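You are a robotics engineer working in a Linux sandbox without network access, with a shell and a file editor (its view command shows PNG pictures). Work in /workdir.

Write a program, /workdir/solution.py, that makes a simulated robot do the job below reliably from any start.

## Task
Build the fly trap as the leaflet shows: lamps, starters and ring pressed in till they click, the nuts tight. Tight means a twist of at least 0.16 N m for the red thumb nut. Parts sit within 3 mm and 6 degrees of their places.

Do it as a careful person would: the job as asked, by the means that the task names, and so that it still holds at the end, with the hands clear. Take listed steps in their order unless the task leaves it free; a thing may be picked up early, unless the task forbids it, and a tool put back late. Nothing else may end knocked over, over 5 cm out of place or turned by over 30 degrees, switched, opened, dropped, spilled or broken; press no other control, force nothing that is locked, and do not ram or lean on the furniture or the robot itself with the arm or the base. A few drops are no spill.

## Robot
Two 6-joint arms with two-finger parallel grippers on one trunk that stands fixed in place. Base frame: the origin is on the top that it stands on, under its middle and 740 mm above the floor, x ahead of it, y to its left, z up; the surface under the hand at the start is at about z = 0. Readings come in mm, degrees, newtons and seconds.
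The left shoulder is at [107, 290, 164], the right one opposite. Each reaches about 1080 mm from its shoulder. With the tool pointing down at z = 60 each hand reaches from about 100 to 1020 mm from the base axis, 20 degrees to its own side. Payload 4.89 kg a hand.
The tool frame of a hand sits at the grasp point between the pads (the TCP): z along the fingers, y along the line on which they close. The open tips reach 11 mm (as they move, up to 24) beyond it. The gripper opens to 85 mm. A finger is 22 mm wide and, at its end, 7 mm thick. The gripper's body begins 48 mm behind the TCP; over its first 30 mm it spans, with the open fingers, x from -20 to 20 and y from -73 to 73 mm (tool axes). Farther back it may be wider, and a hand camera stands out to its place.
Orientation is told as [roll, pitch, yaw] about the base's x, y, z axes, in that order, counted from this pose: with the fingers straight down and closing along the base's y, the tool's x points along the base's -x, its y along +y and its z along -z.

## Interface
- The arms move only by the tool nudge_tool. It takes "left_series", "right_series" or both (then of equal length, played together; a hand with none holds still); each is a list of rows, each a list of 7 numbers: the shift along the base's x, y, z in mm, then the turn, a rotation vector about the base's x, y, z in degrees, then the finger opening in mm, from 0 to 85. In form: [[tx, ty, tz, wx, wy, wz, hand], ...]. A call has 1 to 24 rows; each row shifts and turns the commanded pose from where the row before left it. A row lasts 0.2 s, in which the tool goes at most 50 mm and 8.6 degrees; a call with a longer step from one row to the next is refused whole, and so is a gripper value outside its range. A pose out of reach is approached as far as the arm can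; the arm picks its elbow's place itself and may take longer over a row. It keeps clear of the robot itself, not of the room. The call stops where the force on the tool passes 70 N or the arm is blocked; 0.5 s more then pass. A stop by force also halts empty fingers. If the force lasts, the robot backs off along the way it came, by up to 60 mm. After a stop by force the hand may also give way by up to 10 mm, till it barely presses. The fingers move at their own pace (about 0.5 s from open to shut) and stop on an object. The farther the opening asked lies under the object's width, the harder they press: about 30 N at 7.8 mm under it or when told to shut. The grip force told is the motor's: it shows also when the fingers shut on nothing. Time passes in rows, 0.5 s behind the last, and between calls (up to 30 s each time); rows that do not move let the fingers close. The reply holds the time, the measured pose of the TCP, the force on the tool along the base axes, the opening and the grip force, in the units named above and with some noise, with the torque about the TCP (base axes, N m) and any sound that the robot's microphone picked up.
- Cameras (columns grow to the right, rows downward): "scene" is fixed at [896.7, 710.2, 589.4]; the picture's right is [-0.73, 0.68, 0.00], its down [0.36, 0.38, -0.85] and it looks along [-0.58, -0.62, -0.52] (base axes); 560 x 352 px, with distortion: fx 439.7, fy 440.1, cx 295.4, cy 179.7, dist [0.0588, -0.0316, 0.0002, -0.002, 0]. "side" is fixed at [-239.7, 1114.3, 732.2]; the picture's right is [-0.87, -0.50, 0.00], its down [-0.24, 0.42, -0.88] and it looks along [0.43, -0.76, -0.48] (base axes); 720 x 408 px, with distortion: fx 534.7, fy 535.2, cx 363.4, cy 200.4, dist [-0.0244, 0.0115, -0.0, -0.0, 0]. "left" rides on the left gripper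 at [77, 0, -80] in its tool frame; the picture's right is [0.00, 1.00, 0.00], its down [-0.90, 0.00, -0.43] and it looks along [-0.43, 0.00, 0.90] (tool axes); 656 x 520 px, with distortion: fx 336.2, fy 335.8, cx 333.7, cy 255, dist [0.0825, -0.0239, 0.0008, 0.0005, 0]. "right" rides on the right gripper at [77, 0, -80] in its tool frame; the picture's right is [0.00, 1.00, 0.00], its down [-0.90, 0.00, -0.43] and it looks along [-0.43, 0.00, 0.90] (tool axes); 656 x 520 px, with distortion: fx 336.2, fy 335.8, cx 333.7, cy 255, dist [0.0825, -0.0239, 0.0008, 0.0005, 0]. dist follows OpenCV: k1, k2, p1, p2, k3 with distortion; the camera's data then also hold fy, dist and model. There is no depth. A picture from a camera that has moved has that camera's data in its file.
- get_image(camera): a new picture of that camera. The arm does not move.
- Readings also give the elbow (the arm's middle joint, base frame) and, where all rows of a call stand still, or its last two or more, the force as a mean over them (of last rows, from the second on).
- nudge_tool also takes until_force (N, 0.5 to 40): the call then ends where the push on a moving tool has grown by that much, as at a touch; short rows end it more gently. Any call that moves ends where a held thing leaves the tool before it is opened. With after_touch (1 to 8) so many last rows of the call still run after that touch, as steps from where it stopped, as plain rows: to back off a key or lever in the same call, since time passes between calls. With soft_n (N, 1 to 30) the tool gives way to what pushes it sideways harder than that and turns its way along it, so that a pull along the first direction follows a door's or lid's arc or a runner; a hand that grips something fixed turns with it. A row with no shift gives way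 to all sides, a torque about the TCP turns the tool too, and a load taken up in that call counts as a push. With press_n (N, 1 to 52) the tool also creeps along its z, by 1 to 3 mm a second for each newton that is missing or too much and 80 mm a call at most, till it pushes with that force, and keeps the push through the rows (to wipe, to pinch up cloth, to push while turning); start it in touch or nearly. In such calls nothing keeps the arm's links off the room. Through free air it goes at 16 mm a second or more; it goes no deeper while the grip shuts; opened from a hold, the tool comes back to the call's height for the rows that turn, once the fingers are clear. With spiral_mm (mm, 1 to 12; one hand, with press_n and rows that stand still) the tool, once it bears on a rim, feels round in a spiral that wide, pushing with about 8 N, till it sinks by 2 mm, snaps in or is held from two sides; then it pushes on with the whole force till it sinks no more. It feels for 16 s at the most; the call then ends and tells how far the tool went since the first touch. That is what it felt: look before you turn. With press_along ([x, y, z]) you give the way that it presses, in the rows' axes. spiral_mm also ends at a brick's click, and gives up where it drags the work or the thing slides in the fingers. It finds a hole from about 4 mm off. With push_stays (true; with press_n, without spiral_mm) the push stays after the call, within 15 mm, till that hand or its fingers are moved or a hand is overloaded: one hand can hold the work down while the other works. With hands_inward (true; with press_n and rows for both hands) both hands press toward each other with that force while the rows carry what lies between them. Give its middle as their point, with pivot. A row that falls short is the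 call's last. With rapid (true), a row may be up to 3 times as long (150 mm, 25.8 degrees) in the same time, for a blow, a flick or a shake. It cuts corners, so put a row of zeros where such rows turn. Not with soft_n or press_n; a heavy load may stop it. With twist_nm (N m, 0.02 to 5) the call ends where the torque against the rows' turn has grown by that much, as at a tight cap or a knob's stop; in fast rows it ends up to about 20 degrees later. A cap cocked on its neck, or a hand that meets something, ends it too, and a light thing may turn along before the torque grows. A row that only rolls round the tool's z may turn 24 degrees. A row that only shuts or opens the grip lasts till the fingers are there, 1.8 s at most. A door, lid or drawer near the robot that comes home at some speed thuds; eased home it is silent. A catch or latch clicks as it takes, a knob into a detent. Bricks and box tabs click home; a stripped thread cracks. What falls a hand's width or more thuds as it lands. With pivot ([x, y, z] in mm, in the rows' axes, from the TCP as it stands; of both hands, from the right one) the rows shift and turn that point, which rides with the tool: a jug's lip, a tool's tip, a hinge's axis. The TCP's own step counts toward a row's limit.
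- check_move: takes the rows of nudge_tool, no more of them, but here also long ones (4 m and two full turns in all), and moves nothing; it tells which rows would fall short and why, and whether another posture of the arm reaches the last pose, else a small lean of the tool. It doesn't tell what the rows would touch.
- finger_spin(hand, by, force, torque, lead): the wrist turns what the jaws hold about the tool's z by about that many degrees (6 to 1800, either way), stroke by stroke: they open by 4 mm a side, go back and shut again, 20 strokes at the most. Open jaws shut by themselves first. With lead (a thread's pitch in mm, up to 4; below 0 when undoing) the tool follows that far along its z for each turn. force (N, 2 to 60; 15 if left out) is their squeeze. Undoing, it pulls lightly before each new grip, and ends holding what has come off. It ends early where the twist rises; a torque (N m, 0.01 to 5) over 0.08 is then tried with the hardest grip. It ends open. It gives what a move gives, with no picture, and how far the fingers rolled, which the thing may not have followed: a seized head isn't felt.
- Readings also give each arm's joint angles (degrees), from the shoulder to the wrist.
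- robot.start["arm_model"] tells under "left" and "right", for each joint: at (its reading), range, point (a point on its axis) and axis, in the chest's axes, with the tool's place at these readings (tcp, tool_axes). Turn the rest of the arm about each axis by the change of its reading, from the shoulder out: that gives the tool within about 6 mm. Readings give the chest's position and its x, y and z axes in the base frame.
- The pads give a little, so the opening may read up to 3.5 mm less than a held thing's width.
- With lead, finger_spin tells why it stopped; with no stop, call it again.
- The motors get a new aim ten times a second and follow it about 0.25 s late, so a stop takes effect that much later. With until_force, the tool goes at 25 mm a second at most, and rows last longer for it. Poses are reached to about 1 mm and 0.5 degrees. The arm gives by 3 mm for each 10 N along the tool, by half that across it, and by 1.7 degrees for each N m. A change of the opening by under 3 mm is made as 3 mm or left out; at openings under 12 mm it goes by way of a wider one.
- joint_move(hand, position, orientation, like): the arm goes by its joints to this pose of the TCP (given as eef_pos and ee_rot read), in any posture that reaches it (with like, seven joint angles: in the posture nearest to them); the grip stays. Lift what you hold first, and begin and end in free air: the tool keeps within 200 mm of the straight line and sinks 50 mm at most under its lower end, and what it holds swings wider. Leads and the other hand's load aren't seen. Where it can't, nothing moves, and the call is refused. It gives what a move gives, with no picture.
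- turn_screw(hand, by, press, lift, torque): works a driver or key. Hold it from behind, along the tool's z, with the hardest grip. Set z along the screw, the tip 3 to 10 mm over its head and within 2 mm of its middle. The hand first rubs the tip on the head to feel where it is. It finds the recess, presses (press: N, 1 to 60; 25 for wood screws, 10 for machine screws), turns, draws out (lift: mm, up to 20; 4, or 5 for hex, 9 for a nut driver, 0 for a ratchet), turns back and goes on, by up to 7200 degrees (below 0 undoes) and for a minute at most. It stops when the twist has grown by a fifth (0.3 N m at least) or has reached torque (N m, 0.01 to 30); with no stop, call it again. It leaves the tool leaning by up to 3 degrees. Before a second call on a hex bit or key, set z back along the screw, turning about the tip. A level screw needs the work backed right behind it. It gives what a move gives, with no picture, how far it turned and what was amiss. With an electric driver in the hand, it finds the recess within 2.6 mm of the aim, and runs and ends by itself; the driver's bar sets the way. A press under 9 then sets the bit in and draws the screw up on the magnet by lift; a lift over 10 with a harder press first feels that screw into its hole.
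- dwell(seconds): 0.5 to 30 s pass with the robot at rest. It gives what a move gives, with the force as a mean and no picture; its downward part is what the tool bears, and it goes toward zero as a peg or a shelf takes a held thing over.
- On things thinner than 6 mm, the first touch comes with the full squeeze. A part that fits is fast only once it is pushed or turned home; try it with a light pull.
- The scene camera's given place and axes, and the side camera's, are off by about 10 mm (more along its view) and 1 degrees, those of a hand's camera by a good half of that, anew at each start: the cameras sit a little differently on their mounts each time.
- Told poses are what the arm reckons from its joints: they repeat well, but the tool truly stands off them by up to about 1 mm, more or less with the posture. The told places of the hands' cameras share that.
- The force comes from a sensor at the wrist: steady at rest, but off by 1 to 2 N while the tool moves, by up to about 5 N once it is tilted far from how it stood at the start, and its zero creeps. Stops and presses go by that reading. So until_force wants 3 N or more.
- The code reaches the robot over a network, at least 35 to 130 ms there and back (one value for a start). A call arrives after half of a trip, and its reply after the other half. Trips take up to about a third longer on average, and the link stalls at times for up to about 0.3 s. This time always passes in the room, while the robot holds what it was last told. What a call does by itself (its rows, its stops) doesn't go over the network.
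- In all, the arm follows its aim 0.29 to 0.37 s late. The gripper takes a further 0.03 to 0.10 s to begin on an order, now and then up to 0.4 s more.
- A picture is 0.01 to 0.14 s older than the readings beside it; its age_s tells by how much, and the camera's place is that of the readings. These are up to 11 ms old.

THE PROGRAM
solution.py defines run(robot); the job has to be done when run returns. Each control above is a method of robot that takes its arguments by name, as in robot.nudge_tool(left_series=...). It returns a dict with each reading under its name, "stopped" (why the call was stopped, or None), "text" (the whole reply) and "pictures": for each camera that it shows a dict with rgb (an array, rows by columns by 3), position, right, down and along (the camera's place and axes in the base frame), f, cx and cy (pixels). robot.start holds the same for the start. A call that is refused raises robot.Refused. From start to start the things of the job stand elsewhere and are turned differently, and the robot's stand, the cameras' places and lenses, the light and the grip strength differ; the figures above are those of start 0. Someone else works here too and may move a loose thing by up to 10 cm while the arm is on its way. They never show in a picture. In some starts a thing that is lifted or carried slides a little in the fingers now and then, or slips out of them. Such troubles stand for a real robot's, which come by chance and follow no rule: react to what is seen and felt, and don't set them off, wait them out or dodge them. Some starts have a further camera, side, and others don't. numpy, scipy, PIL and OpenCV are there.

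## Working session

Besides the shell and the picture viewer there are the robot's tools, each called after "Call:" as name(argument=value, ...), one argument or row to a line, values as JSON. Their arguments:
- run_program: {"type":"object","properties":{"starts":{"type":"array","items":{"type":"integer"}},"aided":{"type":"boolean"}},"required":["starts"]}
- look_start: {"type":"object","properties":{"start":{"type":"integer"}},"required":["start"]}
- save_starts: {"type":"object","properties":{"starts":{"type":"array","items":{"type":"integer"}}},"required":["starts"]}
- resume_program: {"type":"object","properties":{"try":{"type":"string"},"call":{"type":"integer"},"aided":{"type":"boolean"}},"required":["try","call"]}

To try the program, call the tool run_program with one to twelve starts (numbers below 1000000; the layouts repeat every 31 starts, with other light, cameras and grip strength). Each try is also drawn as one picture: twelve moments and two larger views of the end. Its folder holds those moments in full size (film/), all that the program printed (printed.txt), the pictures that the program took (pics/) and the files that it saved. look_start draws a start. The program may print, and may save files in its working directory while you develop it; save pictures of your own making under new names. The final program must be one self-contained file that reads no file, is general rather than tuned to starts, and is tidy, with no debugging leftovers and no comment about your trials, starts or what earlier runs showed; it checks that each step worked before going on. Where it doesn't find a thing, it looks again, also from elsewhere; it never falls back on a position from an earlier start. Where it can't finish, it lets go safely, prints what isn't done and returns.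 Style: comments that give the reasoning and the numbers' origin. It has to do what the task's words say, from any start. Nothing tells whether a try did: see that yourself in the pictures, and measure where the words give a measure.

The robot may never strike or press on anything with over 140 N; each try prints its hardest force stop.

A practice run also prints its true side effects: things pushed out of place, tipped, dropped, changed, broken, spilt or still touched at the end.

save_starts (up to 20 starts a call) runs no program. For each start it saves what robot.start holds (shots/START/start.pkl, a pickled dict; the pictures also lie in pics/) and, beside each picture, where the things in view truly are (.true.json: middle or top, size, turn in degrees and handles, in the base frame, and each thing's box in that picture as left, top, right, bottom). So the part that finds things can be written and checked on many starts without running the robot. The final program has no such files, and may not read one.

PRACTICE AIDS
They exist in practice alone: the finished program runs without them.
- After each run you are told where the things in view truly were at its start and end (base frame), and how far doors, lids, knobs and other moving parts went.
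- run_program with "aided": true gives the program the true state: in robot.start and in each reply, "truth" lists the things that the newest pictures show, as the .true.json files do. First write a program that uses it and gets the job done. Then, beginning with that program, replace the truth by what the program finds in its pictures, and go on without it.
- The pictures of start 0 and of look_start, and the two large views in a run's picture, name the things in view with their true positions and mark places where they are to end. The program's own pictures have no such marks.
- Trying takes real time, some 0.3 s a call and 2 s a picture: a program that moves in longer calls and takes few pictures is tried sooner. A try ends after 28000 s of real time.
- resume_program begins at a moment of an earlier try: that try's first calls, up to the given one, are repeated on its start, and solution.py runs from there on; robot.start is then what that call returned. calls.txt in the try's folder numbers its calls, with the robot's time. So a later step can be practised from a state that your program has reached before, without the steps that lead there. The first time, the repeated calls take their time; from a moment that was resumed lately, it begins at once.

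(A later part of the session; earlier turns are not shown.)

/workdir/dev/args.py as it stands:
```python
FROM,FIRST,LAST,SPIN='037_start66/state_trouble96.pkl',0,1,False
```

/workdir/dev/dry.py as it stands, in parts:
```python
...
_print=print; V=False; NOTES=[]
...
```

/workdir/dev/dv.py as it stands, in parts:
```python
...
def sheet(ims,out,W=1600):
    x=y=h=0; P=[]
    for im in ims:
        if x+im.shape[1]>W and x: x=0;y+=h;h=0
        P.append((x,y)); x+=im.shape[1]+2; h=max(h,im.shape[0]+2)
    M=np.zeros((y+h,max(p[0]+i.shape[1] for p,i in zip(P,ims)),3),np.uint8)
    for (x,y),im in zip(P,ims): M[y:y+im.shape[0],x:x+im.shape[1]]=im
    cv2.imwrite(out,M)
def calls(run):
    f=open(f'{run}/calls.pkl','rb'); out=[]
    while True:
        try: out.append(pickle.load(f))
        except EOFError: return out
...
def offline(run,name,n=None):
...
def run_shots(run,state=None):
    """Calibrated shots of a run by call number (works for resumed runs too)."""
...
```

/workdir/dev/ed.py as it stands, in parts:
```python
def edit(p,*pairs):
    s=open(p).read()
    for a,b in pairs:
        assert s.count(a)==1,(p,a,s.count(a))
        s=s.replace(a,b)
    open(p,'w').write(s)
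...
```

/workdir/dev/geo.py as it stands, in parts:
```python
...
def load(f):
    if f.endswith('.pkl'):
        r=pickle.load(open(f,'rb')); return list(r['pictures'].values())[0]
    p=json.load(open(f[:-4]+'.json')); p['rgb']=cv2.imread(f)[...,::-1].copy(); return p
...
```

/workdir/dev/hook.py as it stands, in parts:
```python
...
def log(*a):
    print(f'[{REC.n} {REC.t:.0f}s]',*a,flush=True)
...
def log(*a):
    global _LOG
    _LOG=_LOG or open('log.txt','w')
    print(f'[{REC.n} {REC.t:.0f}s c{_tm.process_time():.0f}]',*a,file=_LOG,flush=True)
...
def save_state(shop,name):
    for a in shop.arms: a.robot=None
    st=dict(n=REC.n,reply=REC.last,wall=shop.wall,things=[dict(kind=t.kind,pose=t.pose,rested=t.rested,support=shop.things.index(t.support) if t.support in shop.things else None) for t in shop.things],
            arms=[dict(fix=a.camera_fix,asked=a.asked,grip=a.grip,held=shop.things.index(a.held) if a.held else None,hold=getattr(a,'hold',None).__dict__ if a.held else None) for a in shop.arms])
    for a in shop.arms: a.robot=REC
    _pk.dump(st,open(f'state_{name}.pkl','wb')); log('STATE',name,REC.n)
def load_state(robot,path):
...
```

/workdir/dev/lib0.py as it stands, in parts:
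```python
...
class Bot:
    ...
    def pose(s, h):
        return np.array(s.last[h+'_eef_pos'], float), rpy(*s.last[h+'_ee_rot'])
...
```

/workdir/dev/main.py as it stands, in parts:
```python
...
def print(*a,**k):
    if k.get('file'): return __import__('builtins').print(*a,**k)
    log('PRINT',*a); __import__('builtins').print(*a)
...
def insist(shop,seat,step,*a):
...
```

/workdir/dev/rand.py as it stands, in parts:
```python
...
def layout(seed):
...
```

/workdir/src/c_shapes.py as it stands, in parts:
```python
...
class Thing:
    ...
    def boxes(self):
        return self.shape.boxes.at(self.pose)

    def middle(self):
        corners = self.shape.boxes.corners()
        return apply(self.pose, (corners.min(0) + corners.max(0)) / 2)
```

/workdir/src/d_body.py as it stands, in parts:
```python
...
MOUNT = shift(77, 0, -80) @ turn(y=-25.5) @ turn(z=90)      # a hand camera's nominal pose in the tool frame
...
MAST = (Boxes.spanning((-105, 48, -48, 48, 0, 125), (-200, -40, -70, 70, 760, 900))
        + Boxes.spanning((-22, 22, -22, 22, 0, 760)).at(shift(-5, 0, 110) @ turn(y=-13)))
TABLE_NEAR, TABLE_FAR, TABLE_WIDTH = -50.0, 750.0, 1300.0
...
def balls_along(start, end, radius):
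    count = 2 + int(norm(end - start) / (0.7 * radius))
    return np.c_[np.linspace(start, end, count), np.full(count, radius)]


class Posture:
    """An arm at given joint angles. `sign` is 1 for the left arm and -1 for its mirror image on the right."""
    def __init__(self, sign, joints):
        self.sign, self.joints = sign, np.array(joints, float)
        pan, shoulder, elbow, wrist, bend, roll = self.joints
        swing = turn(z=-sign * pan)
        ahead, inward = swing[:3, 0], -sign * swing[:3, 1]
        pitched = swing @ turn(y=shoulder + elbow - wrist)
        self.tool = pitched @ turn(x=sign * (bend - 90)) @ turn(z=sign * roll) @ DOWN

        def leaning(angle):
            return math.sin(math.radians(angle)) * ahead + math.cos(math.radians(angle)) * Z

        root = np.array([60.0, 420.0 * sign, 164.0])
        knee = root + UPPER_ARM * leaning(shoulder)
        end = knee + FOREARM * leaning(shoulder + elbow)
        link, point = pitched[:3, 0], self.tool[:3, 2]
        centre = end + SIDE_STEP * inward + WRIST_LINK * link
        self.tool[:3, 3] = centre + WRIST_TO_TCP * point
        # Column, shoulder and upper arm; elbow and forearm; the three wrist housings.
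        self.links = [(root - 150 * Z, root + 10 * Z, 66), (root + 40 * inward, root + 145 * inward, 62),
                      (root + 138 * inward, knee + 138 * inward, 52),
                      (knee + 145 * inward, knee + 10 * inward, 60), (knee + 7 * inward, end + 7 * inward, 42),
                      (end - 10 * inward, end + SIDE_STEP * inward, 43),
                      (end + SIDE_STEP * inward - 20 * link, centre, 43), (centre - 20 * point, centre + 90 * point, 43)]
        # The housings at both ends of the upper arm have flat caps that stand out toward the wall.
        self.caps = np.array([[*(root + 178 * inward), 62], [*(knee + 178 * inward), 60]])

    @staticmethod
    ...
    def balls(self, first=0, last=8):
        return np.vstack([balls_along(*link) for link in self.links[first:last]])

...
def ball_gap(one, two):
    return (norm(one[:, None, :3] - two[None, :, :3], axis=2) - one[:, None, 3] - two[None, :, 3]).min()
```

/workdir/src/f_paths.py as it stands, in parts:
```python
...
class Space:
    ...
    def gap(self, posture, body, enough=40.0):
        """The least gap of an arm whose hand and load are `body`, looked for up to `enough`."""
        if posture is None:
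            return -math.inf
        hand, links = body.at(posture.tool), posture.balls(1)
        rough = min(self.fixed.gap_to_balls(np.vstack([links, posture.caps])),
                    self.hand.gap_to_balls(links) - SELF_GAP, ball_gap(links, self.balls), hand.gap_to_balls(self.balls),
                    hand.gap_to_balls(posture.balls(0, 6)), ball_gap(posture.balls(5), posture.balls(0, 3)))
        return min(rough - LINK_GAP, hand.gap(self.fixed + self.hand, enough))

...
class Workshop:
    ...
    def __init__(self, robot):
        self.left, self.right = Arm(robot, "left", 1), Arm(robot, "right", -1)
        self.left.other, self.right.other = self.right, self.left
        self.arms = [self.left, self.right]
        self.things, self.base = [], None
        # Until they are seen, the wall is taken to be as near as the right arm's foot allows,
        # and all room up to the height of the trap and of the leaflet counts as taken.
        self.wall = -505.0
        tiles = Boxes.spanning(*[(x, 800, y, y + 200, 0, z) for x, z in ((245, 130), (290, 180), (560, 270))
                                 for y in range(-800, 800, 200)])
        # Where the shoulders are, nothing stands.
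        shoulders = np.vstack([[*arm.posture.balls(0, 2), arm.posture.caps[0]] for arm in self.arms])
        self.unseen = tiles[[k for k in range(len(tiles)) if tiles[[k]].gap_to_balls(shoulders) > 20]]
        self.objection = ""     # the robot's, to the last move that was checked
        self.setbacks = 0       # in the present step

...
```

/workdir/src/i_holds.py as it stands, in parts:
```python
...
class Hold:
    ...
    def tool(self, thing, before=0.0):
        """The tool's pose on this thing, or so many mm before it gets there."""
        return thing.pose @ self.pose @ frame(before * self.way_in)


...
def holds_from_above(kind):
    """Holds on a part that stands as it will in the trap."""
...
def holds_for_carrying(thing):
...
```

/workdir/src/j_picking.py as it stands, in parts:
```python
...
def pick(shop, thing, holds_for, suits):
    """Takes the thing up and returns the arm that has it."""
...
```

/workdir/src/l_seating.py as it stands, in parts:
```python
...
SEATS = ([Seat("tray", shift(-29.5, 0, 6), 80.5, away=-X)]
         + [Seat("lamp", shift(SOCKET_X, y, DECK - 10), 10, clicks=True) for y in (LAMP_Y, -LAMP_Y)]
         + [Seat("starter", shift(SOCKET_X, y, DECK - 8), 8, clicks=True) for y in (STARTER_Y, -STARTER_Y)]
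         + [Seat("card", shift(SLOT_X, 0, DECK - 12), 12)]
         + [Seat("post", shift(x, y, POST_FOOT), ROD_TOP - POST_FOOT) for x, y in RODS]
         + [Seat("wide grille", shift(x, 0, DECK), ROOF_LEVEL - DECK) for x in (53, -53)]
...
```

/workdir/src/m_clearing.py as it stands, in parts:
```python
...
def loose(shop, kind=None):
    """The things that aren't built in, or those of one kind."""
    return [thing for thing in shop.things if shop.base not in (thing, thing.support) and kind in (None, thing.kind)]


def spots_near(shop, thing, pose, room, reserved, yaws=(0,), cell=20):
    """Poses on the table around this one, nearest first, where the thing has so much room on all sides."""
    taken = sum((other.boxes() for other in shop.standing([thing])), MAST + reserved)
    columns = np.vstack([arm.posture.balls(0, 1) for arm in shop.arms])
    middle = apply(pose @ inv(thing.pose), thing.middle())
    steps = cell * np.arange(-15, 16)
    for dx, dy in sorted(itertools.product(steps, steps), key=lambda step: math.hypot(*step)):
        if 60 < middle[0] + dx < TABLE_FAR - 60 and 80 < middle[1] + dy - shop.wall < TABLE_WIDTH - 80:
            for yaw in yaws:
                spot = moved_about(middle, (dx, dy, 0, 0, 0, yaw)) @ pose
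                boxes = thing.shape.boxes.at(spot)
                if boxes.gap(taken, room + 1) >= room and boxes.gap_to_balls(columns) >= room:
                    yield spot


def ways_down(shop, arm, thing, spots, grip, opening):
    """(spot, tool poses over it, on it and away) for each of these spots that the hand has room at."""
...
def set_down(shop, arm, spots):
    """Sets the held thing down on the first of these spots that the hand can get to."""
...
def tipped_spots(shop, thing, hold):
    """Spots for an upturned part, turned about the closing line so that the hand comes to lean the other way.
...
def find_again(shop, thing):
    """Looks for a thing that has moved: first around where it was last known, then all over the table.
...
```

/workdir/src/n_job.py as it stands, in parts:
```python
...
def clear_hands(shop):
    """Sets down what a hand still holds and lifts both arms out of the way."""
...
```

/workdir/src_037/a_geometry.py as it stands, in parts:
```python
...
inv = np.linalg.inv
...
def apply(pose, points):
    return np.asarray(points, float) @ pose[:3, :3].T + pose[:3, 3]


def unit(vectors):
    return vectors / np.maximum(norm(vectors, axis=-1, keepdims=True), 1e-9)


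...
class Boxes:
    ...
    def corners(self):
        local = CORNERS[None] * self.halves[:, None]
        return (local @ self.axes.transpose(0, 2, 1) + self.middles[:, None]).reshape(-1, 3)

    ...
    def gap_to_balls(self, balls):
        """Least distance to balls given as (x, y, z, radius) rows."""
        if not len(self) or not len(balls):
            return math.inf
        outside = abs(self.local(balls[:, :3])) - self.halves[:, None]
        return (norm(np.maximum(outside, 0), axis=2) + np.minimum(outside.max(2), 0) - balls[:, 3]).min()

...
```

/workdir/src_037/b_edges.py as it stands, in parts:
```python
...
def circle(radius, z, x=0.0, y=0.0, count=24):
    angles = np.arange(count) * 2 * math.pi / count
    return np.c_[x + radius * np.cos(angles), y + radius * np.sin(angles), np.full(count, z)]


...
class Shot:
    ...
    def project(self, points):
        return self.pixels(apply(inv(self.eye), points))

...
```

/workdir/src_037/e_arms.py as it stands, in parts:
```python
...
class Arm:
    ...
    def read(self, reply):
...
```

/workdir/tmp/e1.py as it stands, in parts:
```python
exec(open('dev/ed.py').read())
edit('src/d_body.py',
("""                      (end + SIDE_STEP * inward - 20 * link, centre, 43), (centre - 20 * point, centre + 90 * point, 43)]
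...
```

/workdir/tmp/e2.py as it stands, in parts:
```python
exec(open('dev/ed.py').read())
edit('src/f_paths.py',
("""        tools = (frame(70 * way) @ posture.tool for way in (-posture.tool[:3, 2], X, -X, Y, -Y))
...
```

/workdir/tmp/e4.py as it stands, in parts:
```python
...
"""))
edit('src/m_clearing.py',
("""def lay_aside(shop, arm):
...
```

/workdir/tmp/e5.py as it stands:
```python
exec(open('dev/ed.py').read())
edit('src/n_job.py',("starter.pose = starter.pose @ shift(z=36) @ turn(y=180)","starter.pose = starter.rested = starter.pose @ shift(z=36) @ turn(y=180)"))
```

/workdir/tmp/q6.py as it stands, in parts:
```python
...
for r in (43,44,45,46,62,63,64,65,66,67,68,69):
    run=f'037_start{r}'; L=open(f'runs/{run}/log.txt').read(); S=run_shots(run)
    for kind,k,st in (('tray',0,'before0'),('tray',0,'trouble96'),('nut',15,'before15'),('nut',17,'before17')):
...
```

```bash
cd /workdir && grep -v "STATE\|fit_trap" runs/038_start66/log.txt | cut -c1-190; cat tmp/rand1.txt | cut -c1-200 | tail -n +8
```

```text
[96 115s c0] SEAT 0 tray build_in real 110
[100 118s c1] build_in:2435 / take:2396 / move_aside:2297 / pick_to_carry:2174 / wrapper:2632 / pick:1701
[100 118s c1] PRINT tray: the tray lies the other way up
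[108 155s c20]   pushed tray [206.45 -76.92   9.34]
[113 160s c20]   found tray [200.38 -48.21   8.84] [-0.03  0.   -1.  ]
[113 160s c20] build_in:2435 / take:2397
[113 160s c20] PRINT tray: the tray had to be moved first
[120 181s c33]     fit_resting < look_again [120] [0.78] 157 [ 0.26  0.16  0.46  0.   -0.08  0.1 ] 44
[124 187s c33]   picked left 14.0 cost 0.0 F [-0.4  0.1 -0.9]
[130 200s c33]   set down left [179.3 -61.   77.8]
[130 200s c33] build_in:2435 / take:2397
[130 200s c33] PRINT tray: the tray had to be moved first
[134 207s c35]     fit_resting < look_again [134] [0.56] 133 [-0.02 -0.63  0.17 -0.    0.01 -0.31] 16
[138 213s c35]   picked left 14.0 cost 3.2 F [ 1.8 -0.9 -1.2]
[145 229s c35]   set down left [338.2 654.   88.3]
[145 229s c35] build_in:2439
[145 229s c35] PRINT tray: the tray lay on its head and has been tipped over
[150 235s c35]   found tray [307.34 594.37   9.97] [0. 0. 1.]
[155 240s c35]     fit_resting < look_again [155] [0.98] 483 [ 0.27  0.37  0.74  0.01 -0.01  0.14] 233
[159 247s c35]   picked left 14.0 cost 0.0 F [-0.1  0.7  0. ]
[164 262s c36]   hover left watched True [-120.14    0.13   45.73   -0.3    -0.09    0.01]
[168 264s c36]     fit_held < measure_grip [166] [0.69] 496 [-0.13 -0.05  0.02 -0.01 -0.05  0.03] 125
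[168 264s c37]     fit_resting < link_by_load [168] [0.64] 228 [-0.09 -0.39  0.6   0.04  0.01  0.05] 44
[168 264s c37]     fit_held < measure_grip [166, 168] [0.69 0.64] 725 [ 0.   -0.04 -0.01  0.01 -0.01  0.03] 171
[173 272s c39]     fit_held < measure_grip [171] [0.7] 496 [-0.03  0.05  0.03 -0.01  0.    0.05] 130
[173 272s c41]     fit_resting < link_by_load [173] [0.79] 251 [ 0.9   1.09 -0.52 -0.01 -0.   -0.  ] 60
[173 272s c41]     fit_held < measure_grip [171, 173] [0.7  0.79] 737 [ 0.01  0.05 -0.01 -0.01 -0.01  0.05] 187
[177 288s c43]    stop on way to -5: out 0.4 [-29.89   0.21   7.57   0.2   -0.26  -0.05] F [-1.2 -0.  -0.1]
[183 293s c43]     fit_resting < look_at_seat [181, 183] [0.94 1.  ] 63 [-0.82  0.21  0.23 -0.07  0.17  0.48] 26
[183 293s c43]     fit_resting < look_at_seat [181, 183] [0.71 1.  ] 77 [ 2.57 -0.03  0.31  0.01  0.1   0.23] 25
[183 293s c43]     fit_resting < look_at_seat [181, 183] [0.5  0.17] 128 [ 0.22 -0.11  0.48 -0.02  0.17  0.09] -9
[183 293s c43]   seat out 0.9
[183 293s c43] SEAT 1 lamp build_in real 368
[183 293s c43] PRINT Stopped dev stop
[187 302s c43] END real 374
107 (True, 16, 596) [] 0
108 (True, 18, 606) [] 0
109 (True, 14, 606) [] 0
110 (True, 14, 591) [] 0
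111 (True, 14, 593) [] 1
112 (True, 19, 608) [] 1
113 (True, 54, 648) ["UNREACHABLE right [ 121.72 -213.06   24.31] ['move_aside', 'set_down', 'set_down', 'feel', 'follow']", "UNREACHABLE right [ 121.72 -213.06   24.31] ['move_aside', 'set_down', 'se
114 (True, 18, 580) [] 0
115 (True, 20, 605) [] 0
116 (True, 29, 629) ['pushed starter [457. -25.  11.] [527. -65.  11.]'] 3
117 (True, 13, 556) [] 0
118 (True, 15, 595) [] 0
119 (True, 21, 660) [] 0
120 (True, 13, 564) [] 1
121 (True, 16, 611) [] 0
122 (True, 16, 604) [] 0
123 (True, 27, 663) [] 1
124 (True, 41, 639) [] 2
125 (True, 19, 589) [] 1
126 (True, 26, 639) ['lamp: no way for the right arm'] 1
127 (True, 13, 589) [] 0
128 (True, 27, 620) ['pushed lamp [481. -18.   8.] [ 481. -146.    8.]'] 2
129 (True, 17, 608) [] 1
130 (True, 19, 606) [] 2
131 (True, 21, 646) [] 0
132 (True, 14, 570) [] 0
133 (True, 19, 613) [] 1
134 (True, 17, 609) [] 0
135 (False, 51, 80) ['pushed lamp [215. 482.   8.] [203. 436.   8.]', "lamp: the lamp can't be got out from where it lies", "lamp: the lamp can't be got out from where it lies", "lamp: the lamp can't 
136 (True, 20, 639) [] 2
137 (True, 17, 610) [] 0
138 (True, 16, 618) [] 0
139 (True, 17, 580) [] 0
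```

View /workdir/runs/038_start66/film.png

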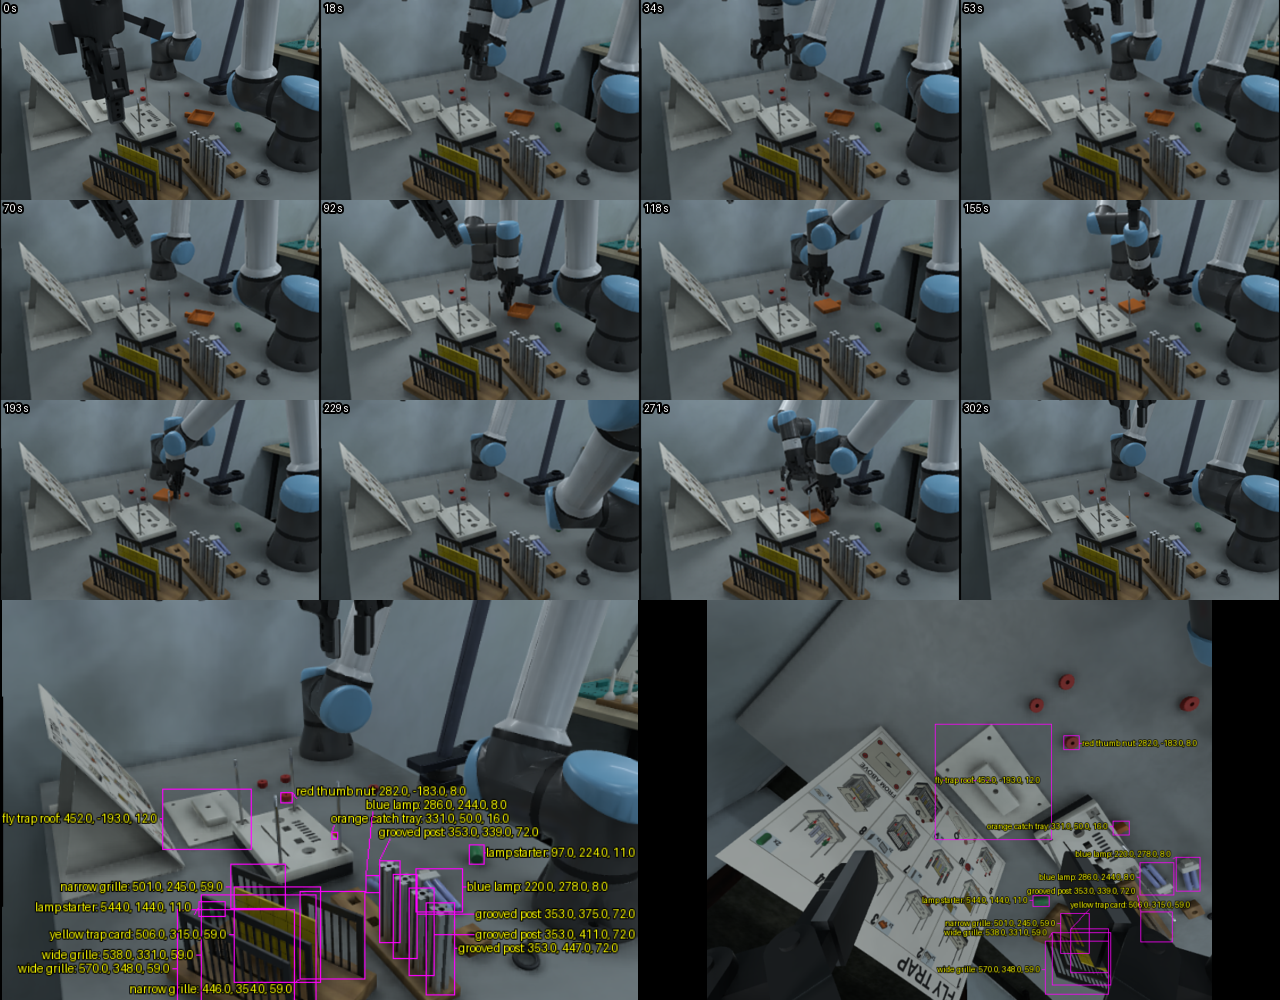

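```bash
cd /workdir && ls runs/038_start66/f017*; grep "^113\|^135" tmp/rand1.txt | cut -c1-900; cat > tmp/q9.py <<'EOF'
exec(open('/workdir/dev/rand.py').read().split("if __name__=='__main__':\n    for seed")[0])
shop=layout(135); _print('wall',shop.wall)
im=np.full((900,1500,3),255,np.uint8)
def draw(b,c):
    for k in range(len(b)):
        p=b[[k]].corners()[:,:2]; q=np.c_[750-p[:,1],820-p[:,0]].astype(np.int32); cv2.polylines(im,[cv2.convexHull(q)],True,c,1)
for t in shop.things: draw(t.boxes(),(0,0,255) if t.kind=='lamp' else (0,0,0))
for y in (420,-420): cv2.circle(im,(750-y,760),75,(255,0,0))
cv2.imwrite('tmp/m.png',im[200:,:900])
EOF
python tmp/q9.py
```

```text
runs/038_start66/f0173_fit_held_171.jpg
runs/038_start66/f0173_fit_resting_173.jpg
runs/038_start66/f0173_fit_trap_173.jpg
113 (True, 54, 648) ["UNREACHABLE right [ 121.72 -213.06   24.31] ['move_aside', 'set_down', 'set_down', 'feel', 'follow']", "UNREACHABLE right [ 121.72 -213.06   24.31] ['move_aside', 'set_down', 'set_down', 'let_go', 'open_to']", 'slow 4 starter 35s'] 2
135 (False, 51, 80) ['pushed lamp [215. 482.   8.] [203. 436.   8.]', "lamp: the lamp can't be got out from where it lies", "lamp: the lamp can't be got out from where it lies", "lamp: the lamp can't be got out from where it lies", "lamp: the lamp can't be got out from where it lies", "lamp: the lamp can't be got out from where it lies", "lamp: the lamp can't be got out from where it lies", "lamp: the lamp can't be got out from where it lies", "lamp: the lamp can't be got out from where it lies", "lamp: the lamp can't be got out from where it lies", "lamp: the lamp can't be got out from where it lies", "lamp: the lamp can't be got out from where it lies", 'STOP 2 the lamp did not go in within 12 tries'] 1
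wall -632.0
```

View /workdir/tmp/m.png

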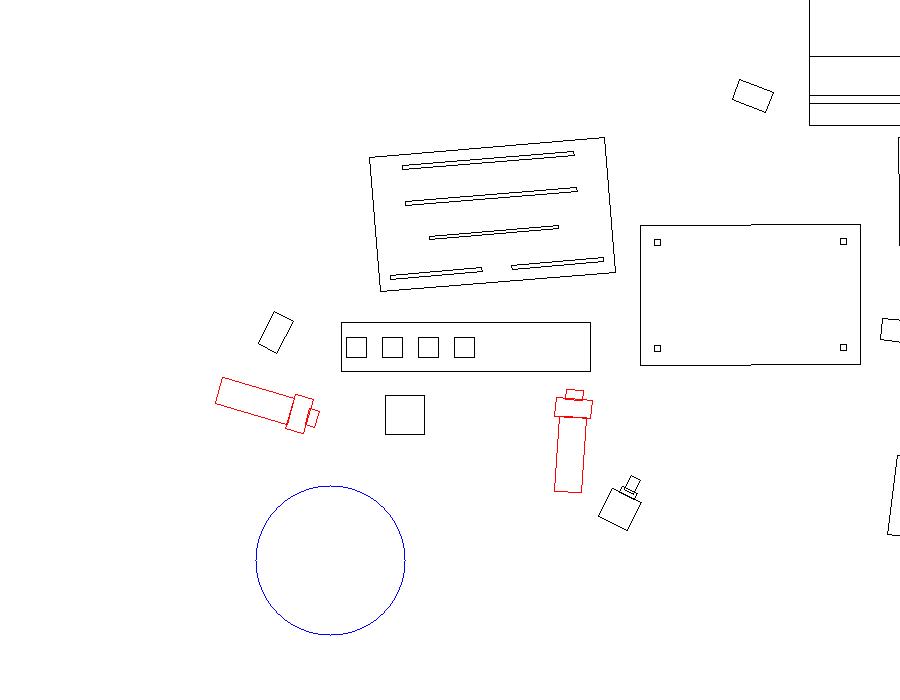

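View /workdir/runs/038_start66/f0173_fit_held_171.jpg

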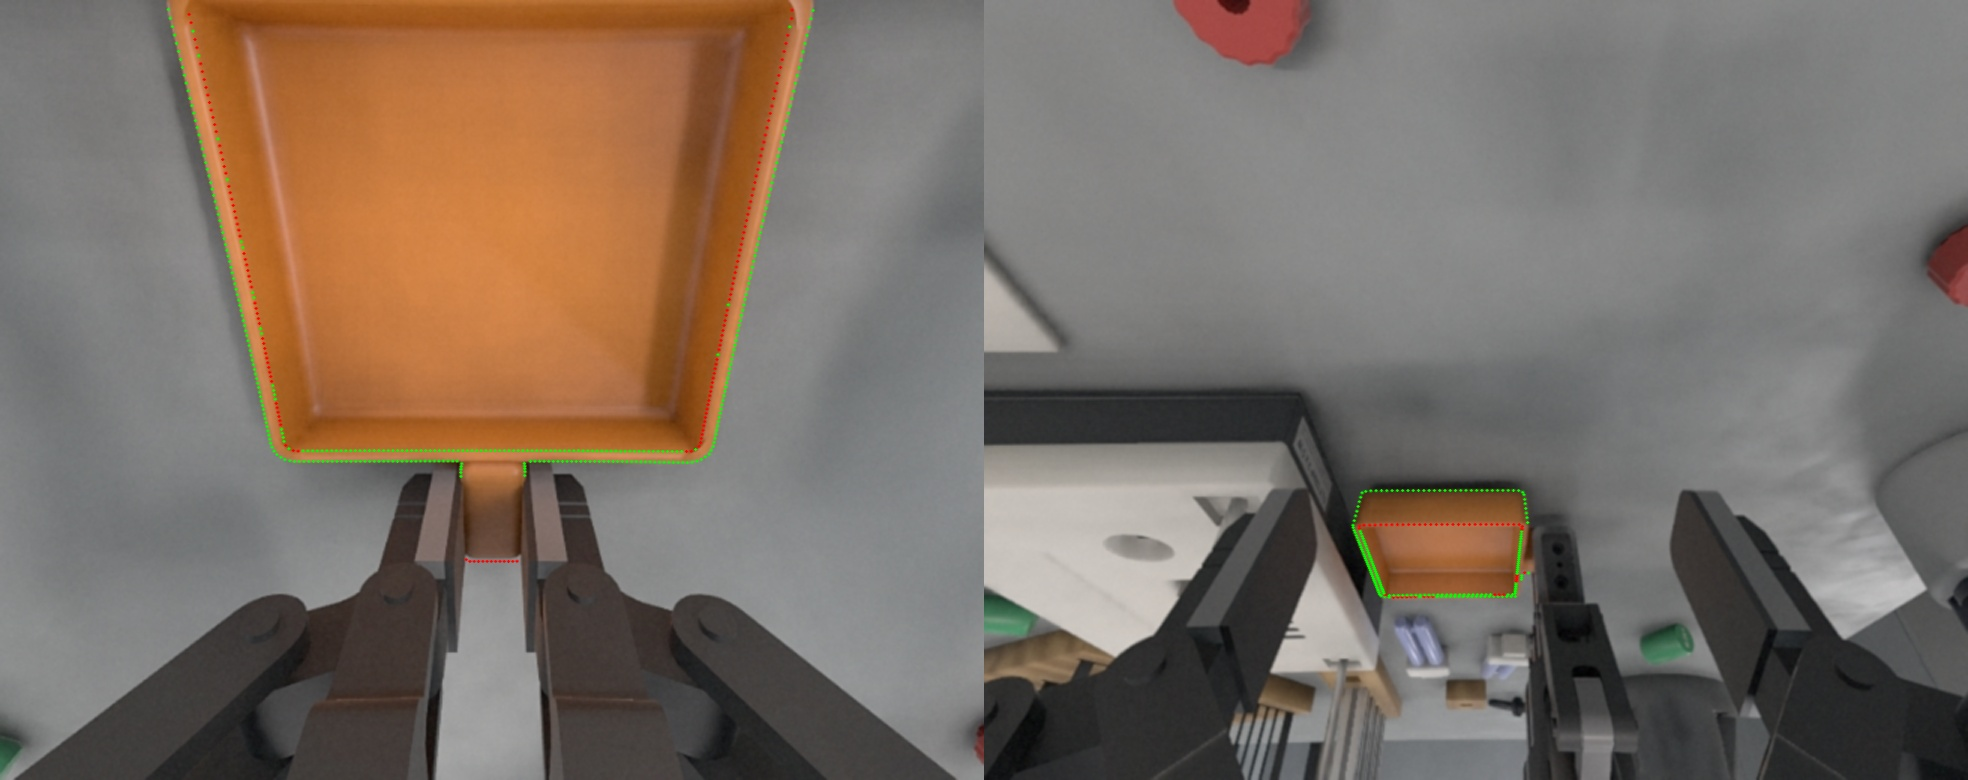

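```bash
cd /workdir && cat > tmp/e6.py <<'EOF'
exec(open('dev/ed.py').read())
edit('src/m_clearing.py',
("""    steps = cell * np.arange(-15, 16)
""","""    steps, border = cell * np.arange(-15, 16), 60 + room
"""),
("""        if 60 < middle[0] + dx < TABLE_FAR - 60 and 80 < middle[1] + dy - shop.wall < TABLE_WIDTH - 80:
""","""        if 60 < middle[0] + dx < TABLE_FAR - border and 80 < middle[1] + dy - shop.wall < TABLE_WIDTH - border:
"""))
EOF
python tmp/e6.py; grep "STATE before\(6\|15\) " runs/037_start43/log.txt runs/037_start46/log.txt; cat > dev/x_nuts.py <<'EOF'
def tip(shop,t,want):
    def suits(arm,hold):
        sp=list(tipped_spots(shop,t,hold))
        return sp and want(sp[0]) and any(ways_down(shop,arm,t,sp,inv(hold.pose),hold.opening))
    arm=pick(shop,t,lambda t:[h for h in holds_for_carrying(t) if h.cost>3],suits)
    set_down(shop,arm,tipped_spots(shop,t,arm.hold)); find_again(shop,t)
def run(robot):
    shop=load_state(robot,'037_start46/state_before15.pkl')
    try:
        nuts=sorted(loose(shop,'nut'),key=lambda t:-t.middle()[0])
        tip(shop,nuts[0],lambda p:True); tip(shop,nuts[1],lambda p:True)
        if abs(nuts[1].pose[2,2])<0.5: tip(shop,nuts[1],lambda p:p[2,2]<-0.5)
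        for t in nuts: t.tried=[]
        nuts[2].tried=nuts[3].tried=[(None,nuts and holds_from_above('nut')[0])]*20
        save_state(shop,'made')
        for seat in SEATS[15:17]: insist(shop,seat,build_in,seat)
    except Exception: log(_tb.format_exc()[-900:])
    clear_hands(shop)
EOF
echo "FROM,FIRST,LAST,SPIN=None,0,99,False" > dev/args.py; python dev/build.py dev/args.py dev/main.py dev/x_nuts.py
```

```text
runs/037_start43/log.txt:[371 546s c41] STATE before6 371
runs/037_start43/log.txt:[681 1015s c76] STATE before15 681
runs/037_start46/log.txt:[373 580s c43] STATE before6 373
runs/037_start46/log.txt:[675 1063s c75] STATE before15 675
built 2676 lines
```

Call:
resume_program(
  try="037_start46",
  call=675,
  aided=true,
)

```text
start 46: the program ran to its end; ended at 1162 s after 50 calls; force stops 0; side effects: none; picture: runs/039_start46/film.png
truly, at the start (base frame, mm): wide grille middle [556.0, 250.0, 59.0], turned -93.0 degrees; narrow grille middle [488.0, 315.0, 59.0], turned -93.0 degrees; wide grille middle [592.0, 248.0, 59.0], turned -93.0 degrees; narrow grille middle [481.0, 193.0, 59.0], turned -93.0 degrees; yellow trap card middle [520.0, 252.0, 59.0], turned -93.0 degrees; grooved post middle [354.0, 462.0, 72.0], turned -76.0 degrees; grooved post middle [363.0, 427.0, 72.0], turned -76.0 degrees; grooved post middle [372.0, 392.0, 72.0], turned -76.0 degrees; grooved post middle [380.0, 357.0, 72.0], turned -76.0 degrees; fly trap roof middle [451.0, -205.0, 12.0], turned -90.0 degrees; orange catch tray middle [202.0, 180.0, 10.0], turned 106.0 degrees; blue lamp middle [265.0, 561.0, 8.0], turned 126.0 degrees; lamp starter middle [251.0, 321.0, 11.0], turned 59.0 degrees; blue lamp middle [551.0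, 59.0, 8.0], turned -129.0 degrees; lamp starter middle [248.0, 28.0, 11.0], turned 84.0 degrees; red thumb nut middle [138.0, -327.0, 8.0], turned 140.0 degrees
truly, at the end (base frame, mm): wide grille middle [429.0, 50.0, 98.0], turned -90.0 degrees; narrow grille middle [375.0, 142.0, 98.0], turned 0.0 degrees; wide grille middle [322.0, 50.0, 98.0], turned -90.0 degrees; narrow grille middle [375.0, -44.0, 98.0], turned 0.0 degrees; yellow trap card middle [403.0, 50.0, 86.0], turned 90.0 degrees; grooved post middle [322.0, -43.0, 97.0], turned 89.0 degrees; grooved post middle [322.0, 143.0, 97.0], turned 0.0 degrees; grooved post middle [428.0, -43.0, 97.0], turned 0.0 degrees; grooved post middle [428.0, 143.0, 97.0], turned 0.0 degrees; fly trap roof middle [374.0, 50.0, 165.0], turned -90.0 degrees; orange catch tray middle [331.0, 50.0, 16.0], turned -90.0 degrees; blue lamp middle [367.0, 23.0, 86.0], turned -90.0 degrees; lamp starter middle [367.0, 116.0, 55.0], turned 1.0 degrees; blue lamp middle [367.0, 77.0, 86.0], turned -90.0 degrees; lamp starter middle [367.0, -16.0, 55.0], turned 38.0 degrees; red thumb nut middle [138.0, -327.0, 8.0], turned 140.0 degrees
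```

```bash
cd /workdir && grep -v "STATE\|fit_trap" runs/039_start46/log.txt | cut -c1-190
```

```text
[681 1073s c2]     fit_resting < look_again [681] [1.] 73 [ 1.57  1.8   0.03 -0.   -0.    1.68] 33
[685 1080s c2]   picked left 23.9 cost 3.2 F [-0.8 -0.9 -1. ]
[694 1098s c2]   set down left [ 372.4 -384.1   53.7]
[698 1102s c2]   found nut [ 316.18 -402.03   11.6 ] [-1.  0.  0.]
[703 1112s c3]     fit_resting < look_again [703] [1.] 70 [ 0.22  0.43  0.08 -0.    0.    0.67] 34
[705 1116s c3]   > left nudge_tool ['the left forearm leant on something, up to 10 N']
[706 1117s c3]   > left nudge_tool ['the left forearm leant on something, up to 14 N']
[707 1119s c3]   > left nudge_tool ['the left forearm leant on something, up to 14 N']
[707 1119s c3]   picked left 23.7 cost 3.6 F [-1.  -0.8 -0.8]
[714 1135s c4]   set down left [ 217.1 -155.1   47.4]
[721 1146s c4]   found nut [186.46 -99.2   11.6 ] [-1. -0.  0.]
[721 1146s c15] Traceback (most recent call last):
  File "solution.py", line 2721, in run
    if abs(nuts[1].pose[2,2])<0.5: tip(shop,nuts[1],lambda p:p[2,2]<-0.5)
                                   ~~~^^^^^^^^^^^^^^^^^^^^^^^^^^^^^^^^^^^
  File "solution.py", line 2714, in tip
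    arm=pick(shop,t,lambda t:[h for h in holds_for_carrying(t) if h.cost>3],suits)
  File "solution.py", line 2632, in wrapper
    r=fn(*a,**k)
  File "solution.py", line 1698, in pick
    arm, hold = approach(shop, thing, holds_for(thing), suits)
                ~~~~~~~~^^^^^^^^^^^^^^^^^^^^^^^^^^^^^^^^^^^^^^
  File "solution.py", line 1692, in approach
    raise NoWay(f"no hand can get at the {thing.kind}")
<run_path>.NoWay: no hand can get at the nut
```

```bash
cd /workdir && cat > tmp/q10.py <<'EOF'
exec(open('/workdir/dev/dv.py').read())
shop=offline('037_start46','before15'); C=calls('runs/039_start46')
for n in (702,704,705,706,707):
    r=C[n-675][2]
    if 'left_eef_pos' not in r: continue
    for a in shop.arms: a.read(r)
    a=shop.left; print(n,a.posture.joints,a.tool[:3,3],shop.right.posture.joints)
    for i,l in enumerate(a.posture.links):
        b=balls_along(*l)
        g=sorted((round(t.boxes().gap_to_balls(b),1),t.kind) for t in shop.things)[0]
        print('   link',i,l[0].round(),l[1].round(),g,'mast',round(MAST.gap_to_balls(b),1),'other',round(ball_gap(b,shop.right.posture.balls()),1)) if i in (3,4,5,6) else 0
EOF
python tmp/q10.py
```

```text
702 [ 45.4  29.5  98.  132.9  65.4 -76.6] [ 342.2 -201.1   85.4] [ -16.1  -36.6  118.3   86.1  104.7 -106.7]
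   link 3 [104. 169. 534.] [200. 264. 534.] (np.float64(341.2), 'base') mast 171.9 other 333.8
   link 4 [202. 266. 534.] [420.  45. 295.] (np.float64(78.8), 'roof') mast 323.8 other 370.9
   link 5 [432.  57. 295.] [330. -45. 295.] (np.float64(75.4), 'roof') mast 286.3 other 249.6
   link 6 [316. -30. 293.] [ 400. -115.  305.] (np.float64(80.8), 'base') mast 273.4 other 242.2
704 [ 46.   32.6  98.6 136.9  65.4 -75.9] [ 338.9 -207.1   54.4] [ -16.1  -36.6  118.3   86.1  104.7 -106.7]
   link 3 [115. 155. 522.] [212. 248. 522.] (np.float64(322.5), 'base') mast 169.5 other 327.3
   link 4 [214. 250. 522.] [419.  38. 264.] (np.float64(47.8), 'roof') mast 321.1 other 357.8
   link 5 [431.  50. 264.] [328. -50. 264.] (np.float64(43.9), 'roof') mast 269.1 other 233.9
   link 6 [314. -36. 262.] [ 397. -122.  274.] (np.float64(49.1), 'base') mast 255.9 other 234.2
705 [ 46.6  35.4  98.9 140.3  65.5 -75.3] [ 336.1 -212.9   28.8] [ -16.1  -36.6  118.3   86.1  104.7 -106.7]
   link 3 [124. 141. 510.] [222. 234. 510.] (np.float64(305.4), 'base') mast 167.5 other 321.8
   link 4 [224. 236. 510.] [417.  32. 237.] (np.float64(21.1), 'roof') mast 318.5 other 347.2
   link 5 [429.  44. 237.] [325. -55. 237.] (np.float64(16.8), 'roof') mast 255.3 other 221.6
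   link 6 [311. -40. 235.] [ 393. -127.  247.] (np.float64(22.1), 'base') mast 241.8 other 221.6
706 [ 46.7  35.4  98.8 140.5  65.9 -75.5] [ 336.5 -213.1   28.7] [ -16.1  -36.6  118.3   86.   104.7 -106.7]
   link 3 [123. 141. 510.] [222. 234. 510.] (np.float64(305.5), 'base') mast 167.0 other 321.4
   link 4 [224. 236. 510.] [416.  32. 237.] (np.float64(21.4), 'roof') mast 318.1 other 346.4
   link 5 [429.  43. 237.] [324. -56. 237.] (np.float64(17.3), 'roof') mast 255.1 other 220.8
   link 6 [310. -41. 235.] [ 392. -128.  248.] (np.float64(22.5), 'base') mast 241.5 other 220.8
707 [ 46.   32.3  98.6 136.6  65.8 -76.4] [ 340.2 -206.2   57.5] [ -16.1  -36.6  118.3   86.   104.7 -106.7]
   link 3 [113. 156. 523.] [211. 250. 523.] (np.float64(324.4), 'base') mast 169.5 other 327.7
   link 4 [213. 252. 523.] [419.  39. 267.] (np.float64(50.4), 'roof') mast 321.1 other 358.4
   link 5 [431.  50. 267.] [327. -50. 267.] (np.float64(46.7), 'roof') mast 270.0 other 234.8
   link 6 [313. -35. 265.] [ 396. -121.  277.] (np.float64(51.9), 'base') mast 256.8 other 235.0
```

```bash
cd /workdir && ls runs/039_start46/ runs/039_start46/film | head -60; cat runs/039_start46/calls.txt | sed -n '700,712p' | cut -c1-200; python - <<'EOF'
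exec(open('/workdir/dev/dv.py').read())
C=calls('runs/039_start46'); print(C[705-675][2]['text'])
EOF
```

```text
runs/039_start46/:
c0681_left.png
c0698_right.png
c0703_left.png
c0721_right.png
calls.pkl
calls.txt
f0681_fit_resting_681.jpg
f0703_fit_resting_703.jpg
film
film.png
log.txt
pics
printed.txt
shots.pkl
solution.py

runs/039_start46/film:
00_0s.png
01_36s.png
02_90s.png
03_128s.png
04_186s.png
05_262s.png
06_414s.png
07_567s.png
08_699s.png
09_825s.png
10_1023s.png
11_1162s.png
700 1106.9 s nudge_tool
701 1111.2 s nudge_tool
702 1112.4 s nudge_tool
703 1112.5 s get_image
704 1113.9 s nudge_tool
705 1116.0 s nudge_tool
706 1117.1 s nudge_tool
707 1119.1 s nudge_tool
708 1119.4 s check_move
709 1123.3 s nudge_tool
710 1127.0 s nudge_tool
711 1128.2 s nudge_tool
712 1131.7 s nudge_tool
time: 1116.0
left_eef_pos: [336.1, -212.9, 28.8]
left_ee_rot: [-0.2, -25.2, -123.2]
left_ft_force: [-0.4, -0.4, -0.7]
left_wrist_torque: [0.03, 0.02, 0.03]
left_opening: 37.7
left_gripper_force: 0.3
left_joint angles: [46.6, 35.4, 0.0, 98.9, 140.3, 65.5, -75.3]
left_elbow: [224.0, 235.8, 511.0]
right_eef_pos: [322.1, -420.3, 336.0]
right_ee_rot: [0.0, 15.4, 90.0]
right_ft_force: [0.1, 0.0, 0.5]
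right_wrist_torque: [0.01, -0.01, 0.0]
right_opening: 85.3
right_gripper_force: 0.0
right_joint angles: [-16.1, -36.6, 0.0, 118.3, 86.1, 104.7, -106.7]
right_elbow: [-181.9, -342.9, 504.8]
left joints allow a turn about the tool's z of: [100.0, -250.0]
the left forearm leant on something, up to 10 N
chest position: [0.0, 0.1, 164.0]
chest axes: [[1.0, 0.0, 0.0001], [0.0, 1.0, 0.0], [-0.0001, 0.0, 1.0]]
```

```bash
cd /workdir && cat > tmp/q11.py <<'EOF'
exec(open('/workdir/dev/dv.py').read())
cand=[]
for r in (43,45,46,62,63,64,65,67,68,69):
    run=f'037_start{r}'; S=run_shots(run); L=pickle.load(open(f'runs/{run}/shots.pkl','rb'))
    for n,h,tool,*_ in L:
        o='left' if h=='right' else 'right'; rep=S.reply(n)
        if o+'_joint angles' not in rep: continue
        P=Posture(1 if o=='left' else -1,np.delete(rep[o+'_joint angles'],2))
        e=apply(inv(tool@MOUNT),np.array([P.links[4][1],P.links[5][1],P.links[6][1]]))
        if (e[:,2]>100).all() and (abs(e[:,0]/e[:,2])<0.8).all() and (e[:,1]/e[:,2]<0.3).all() and (e[:,1]/e[:,2]>-0.65).all(): cand.append((e[0,2],run,n,o))
cand.sort(); print(len(cand)); ims=[]
for d,run,n,o in cand[:40:7]:
    S=run_shots(run); s=S[n]; P=Posture(1 if o=='left' else -1,np.delete(S.reply(n)[o+'_joint angles'],2))
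    im=cv2.imread(f'runs/{run}/c{n:04d}_{s.side}.png'); im=np.clip(255*(im/255.)**0.6,0,255).astype(np.uint8)
    g=np.random.default_rng(0); sph=unit(g.normal(size=(400,3)))
    for k,(a,b,r) in enumerate(P.links):
        if k<4: continue
        pts=np.vstack([a+r*sph,b+r*sph]); 
        if apply(inv(s.eye),pts)[:,2].min()<20: continue
        cv2.polylines(im,[cv2.convexHull(s.project(pts).astype(np.int32))],True,[(0,255,0),(0,0,255),(255,0,0),(0,255,255)][k-4],1)
    ims.append(im); print(round(d),run,n,o)
sheet(ims,'tmp/m.png',2000)
EOF
python tmp/q11.py
```

```text
0Traceback (most recent call last):
  File "/workdir/tmp/q11.py", line 22, in <module>
    sheet(ims,'tmp/m.png',2000)
    ~~~~~^^^^^^^^^^^^^^^^^^^^^^
  File "<string>", line 38, in sheet
ValueError: max() iterable argument is empty
```

View /workdir/tmp/m.png

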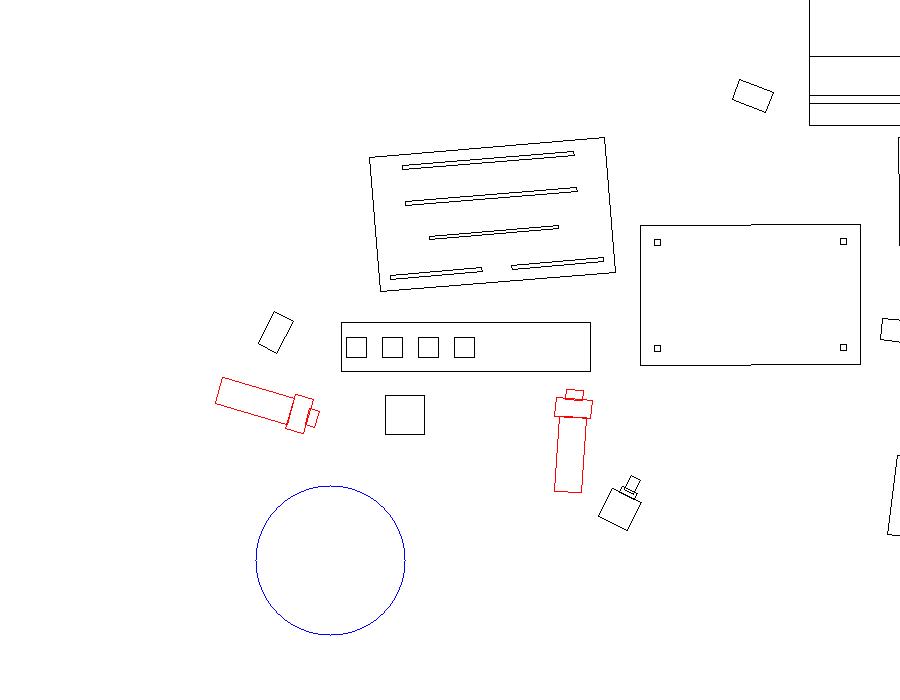

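```bash
cd /workdir && python - <<'EOF'
import glob,pickle,re,collections
out=collections.Counter()
for f in glob.glob('runs/*/calls.pkl'):
    F=open(f,'rb')
    while True:
        try: c=pickle.load(F)
        except Exception: break
        for l in (c[2].get('text') or '').split('\n'):
            if 'leant' in l: out[(f.split('/')[1],re.sub(r'\d+','N',l))]+=1
for k,v in sorted(out.items()): print(k,v)
EOF
```

```text
('007_start2', 'the right forearm leant on something, up to N N') 4
('037_start44', 'the right upper arm leant on something, up to N N') 21
('037_start62', 'the right upper arm leant on something, up to N N') 1
('039_start46', 'the left forearm leant on something, up to N N') 3
```

```bash
cd /workdir && cat > tmp/e7.py <<'EOF'
exec(open('dev/ed.py').read())
edit('src/d_body.py',
("""        # The housings at both ends of the upper arm have flat caps that stand out toward the wall.
        self.caps = np.array([[*(root + 178 * inward), 62], [*(knee + 178 * inward), 60]])
""","""        # The room is given more: the upper arm's end caps, and the forearm as thick as its elbow housing.
        self.bulges = np.vstack([[*(root + 178 * inward), 62], [*(knee + 178 * inward), 60],
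                                 balls_along(*self.links[4][:2], 62)])
"""))
edit('src/f_paths.py',("posture.caps])),","posture.bulges])),"),("arm.posture.caps[0]","arm.posture.bulges[0]"))
EOF
python tmp/e7.py; (python dev/dryall.py 030_start31 037_start63 037_start64 037_start65 037_start66 037_start67 037_start68 037_start69 > tmp/dA.txt 2>&1 &) ; python dev/dryall.py 030_start39 030_start42 037_start43 037_start44 037_start45 037_start46 037_start62 > tmp/dB.txt 2>&1; sleep 20; cut -c1-320 tmp/dA.txt tmp/dB.txt
```

```text
Still running in the background as job /tmp/bash_jobs.1000/b4c52f5be24a (pid 15592).
```

```bash
cd /workdir && cut -c1-420 tmp/dA.txt tmp/dB.txt
```

```text
030_start31 (True, 17, 583, [])
037_start63 (True, 20, 612, ['moved starter from [141. 311.] to [127. 232.]', 'starter: the starter had to be moved first'])
037_start64 (True, 16, 549, ['moved ring from [202. 465.] to [292. 555.]', 'ring: the ring had to be moved first'])
037_start65 (True, 17, 608, ['moved lamp from [195. -54.] to [166.  78.]', 'moved tray from [ 131. -240.] to [ 112. -206.]', 'tray: the tray had to be moved first', 'moved starter from [268.  79.] to [265.  97.]', 'starter: the starter had to be moved first'])
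037_start66 (True, 16, 538, ['moved ring from [190. 438.] to [302. 518.]', 'ring: the ring had to be moved first'])
037_start67 (True, 17, 597, ['moved starter from [ 221. -121.] to [232.  -2.]', 'moved ring from [223. 153.] to [141. 175.]', 'ring: the ring had to be moved first'])
037_start68 (True, 14, 542, [])
037_start69 (True, 17, 588, ['moved starter from [134. 320.] to [151. 180.]', 'starter: the starter had to be moved first'])
030_start39 (True, 25, 621, ['moved lamp from [184.  21.] to [185. 245.]', 'pushed lamp [359. 185.   8.] [321. 195.   8.]', 'lamp: the lamp had to be moved first', 'moved lamp from [371. 188.] to [205. 148.]', 'lamp: the lamp had to be moved first'])
030_start42 (True, 18, 643, ['moved lamp from [192. -39.] to [155. 131.]', 'moved starter from [159. 388.] to [153. 218.]', 'starter: the starter had to be moved first'])
037_start43 (True, 14, 558, [])
037_start44 (True, 108, 683, ['moved lamp from [220. -29.] to [580.  61.]', 'moved tray from [  38. -290.] to [ 108. -203.]', 'tray: the tray had to be moved first', 'lamp: no way to the lamp in the other hand', 'moved lamp from [136.  57.] to [116.  77.]', 'lamp: no way to the lamp in the other hand', 'moved lamp from [116.  77.] to [116.  77.]', 'lamp: no way to the lamp in the other hand', 'moved lamp from [580.  
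037_start45 (True, 28, 592, ['moved starter from [185.   7.] to [ 194. -113.]'])
037_start46 (True, 16, 573, ['moved starter from [246.  10.] to [217. -73.]'])
```

```bash
cd /workdir && cat tmp/dB.txt | tail -4 | cut -c1-1500; ps aux | grep dryall | head -3
```

```text
037_start43 (True, 14, 558, [])
037_start44 (True, 108, 683, ['moved lamp from [220. -29.] to [580.  61.]', 'moved tray from [  38. -290.] to [ 108. -203.]', 'tray: the tray had to be moved first', 'lamp: no way to the lamp in the other hand', 'moved lamp from [136.  57.] to [116.  77.]', 'lamp: no way to the lamp in the other hand', 'moved lamp from [116.  77.] to [116.  77.]', 'lamp: no way to the lamp in the other hand', 'moved lamp from [580.  61.] to [580.  61.]', 'slow 1 lamp 88s'])
037_start45 (True, 28, 592, ['moved starter from [185.   7.] to [ 194. -113.]'])
037_start46 (True, 16, 573, ['moved starter from [246.  10.] to [217. -73.]'])
agent    15825  0.0  0.0   4320  2680 ?        S    18:07   0:00 grep dryall
```

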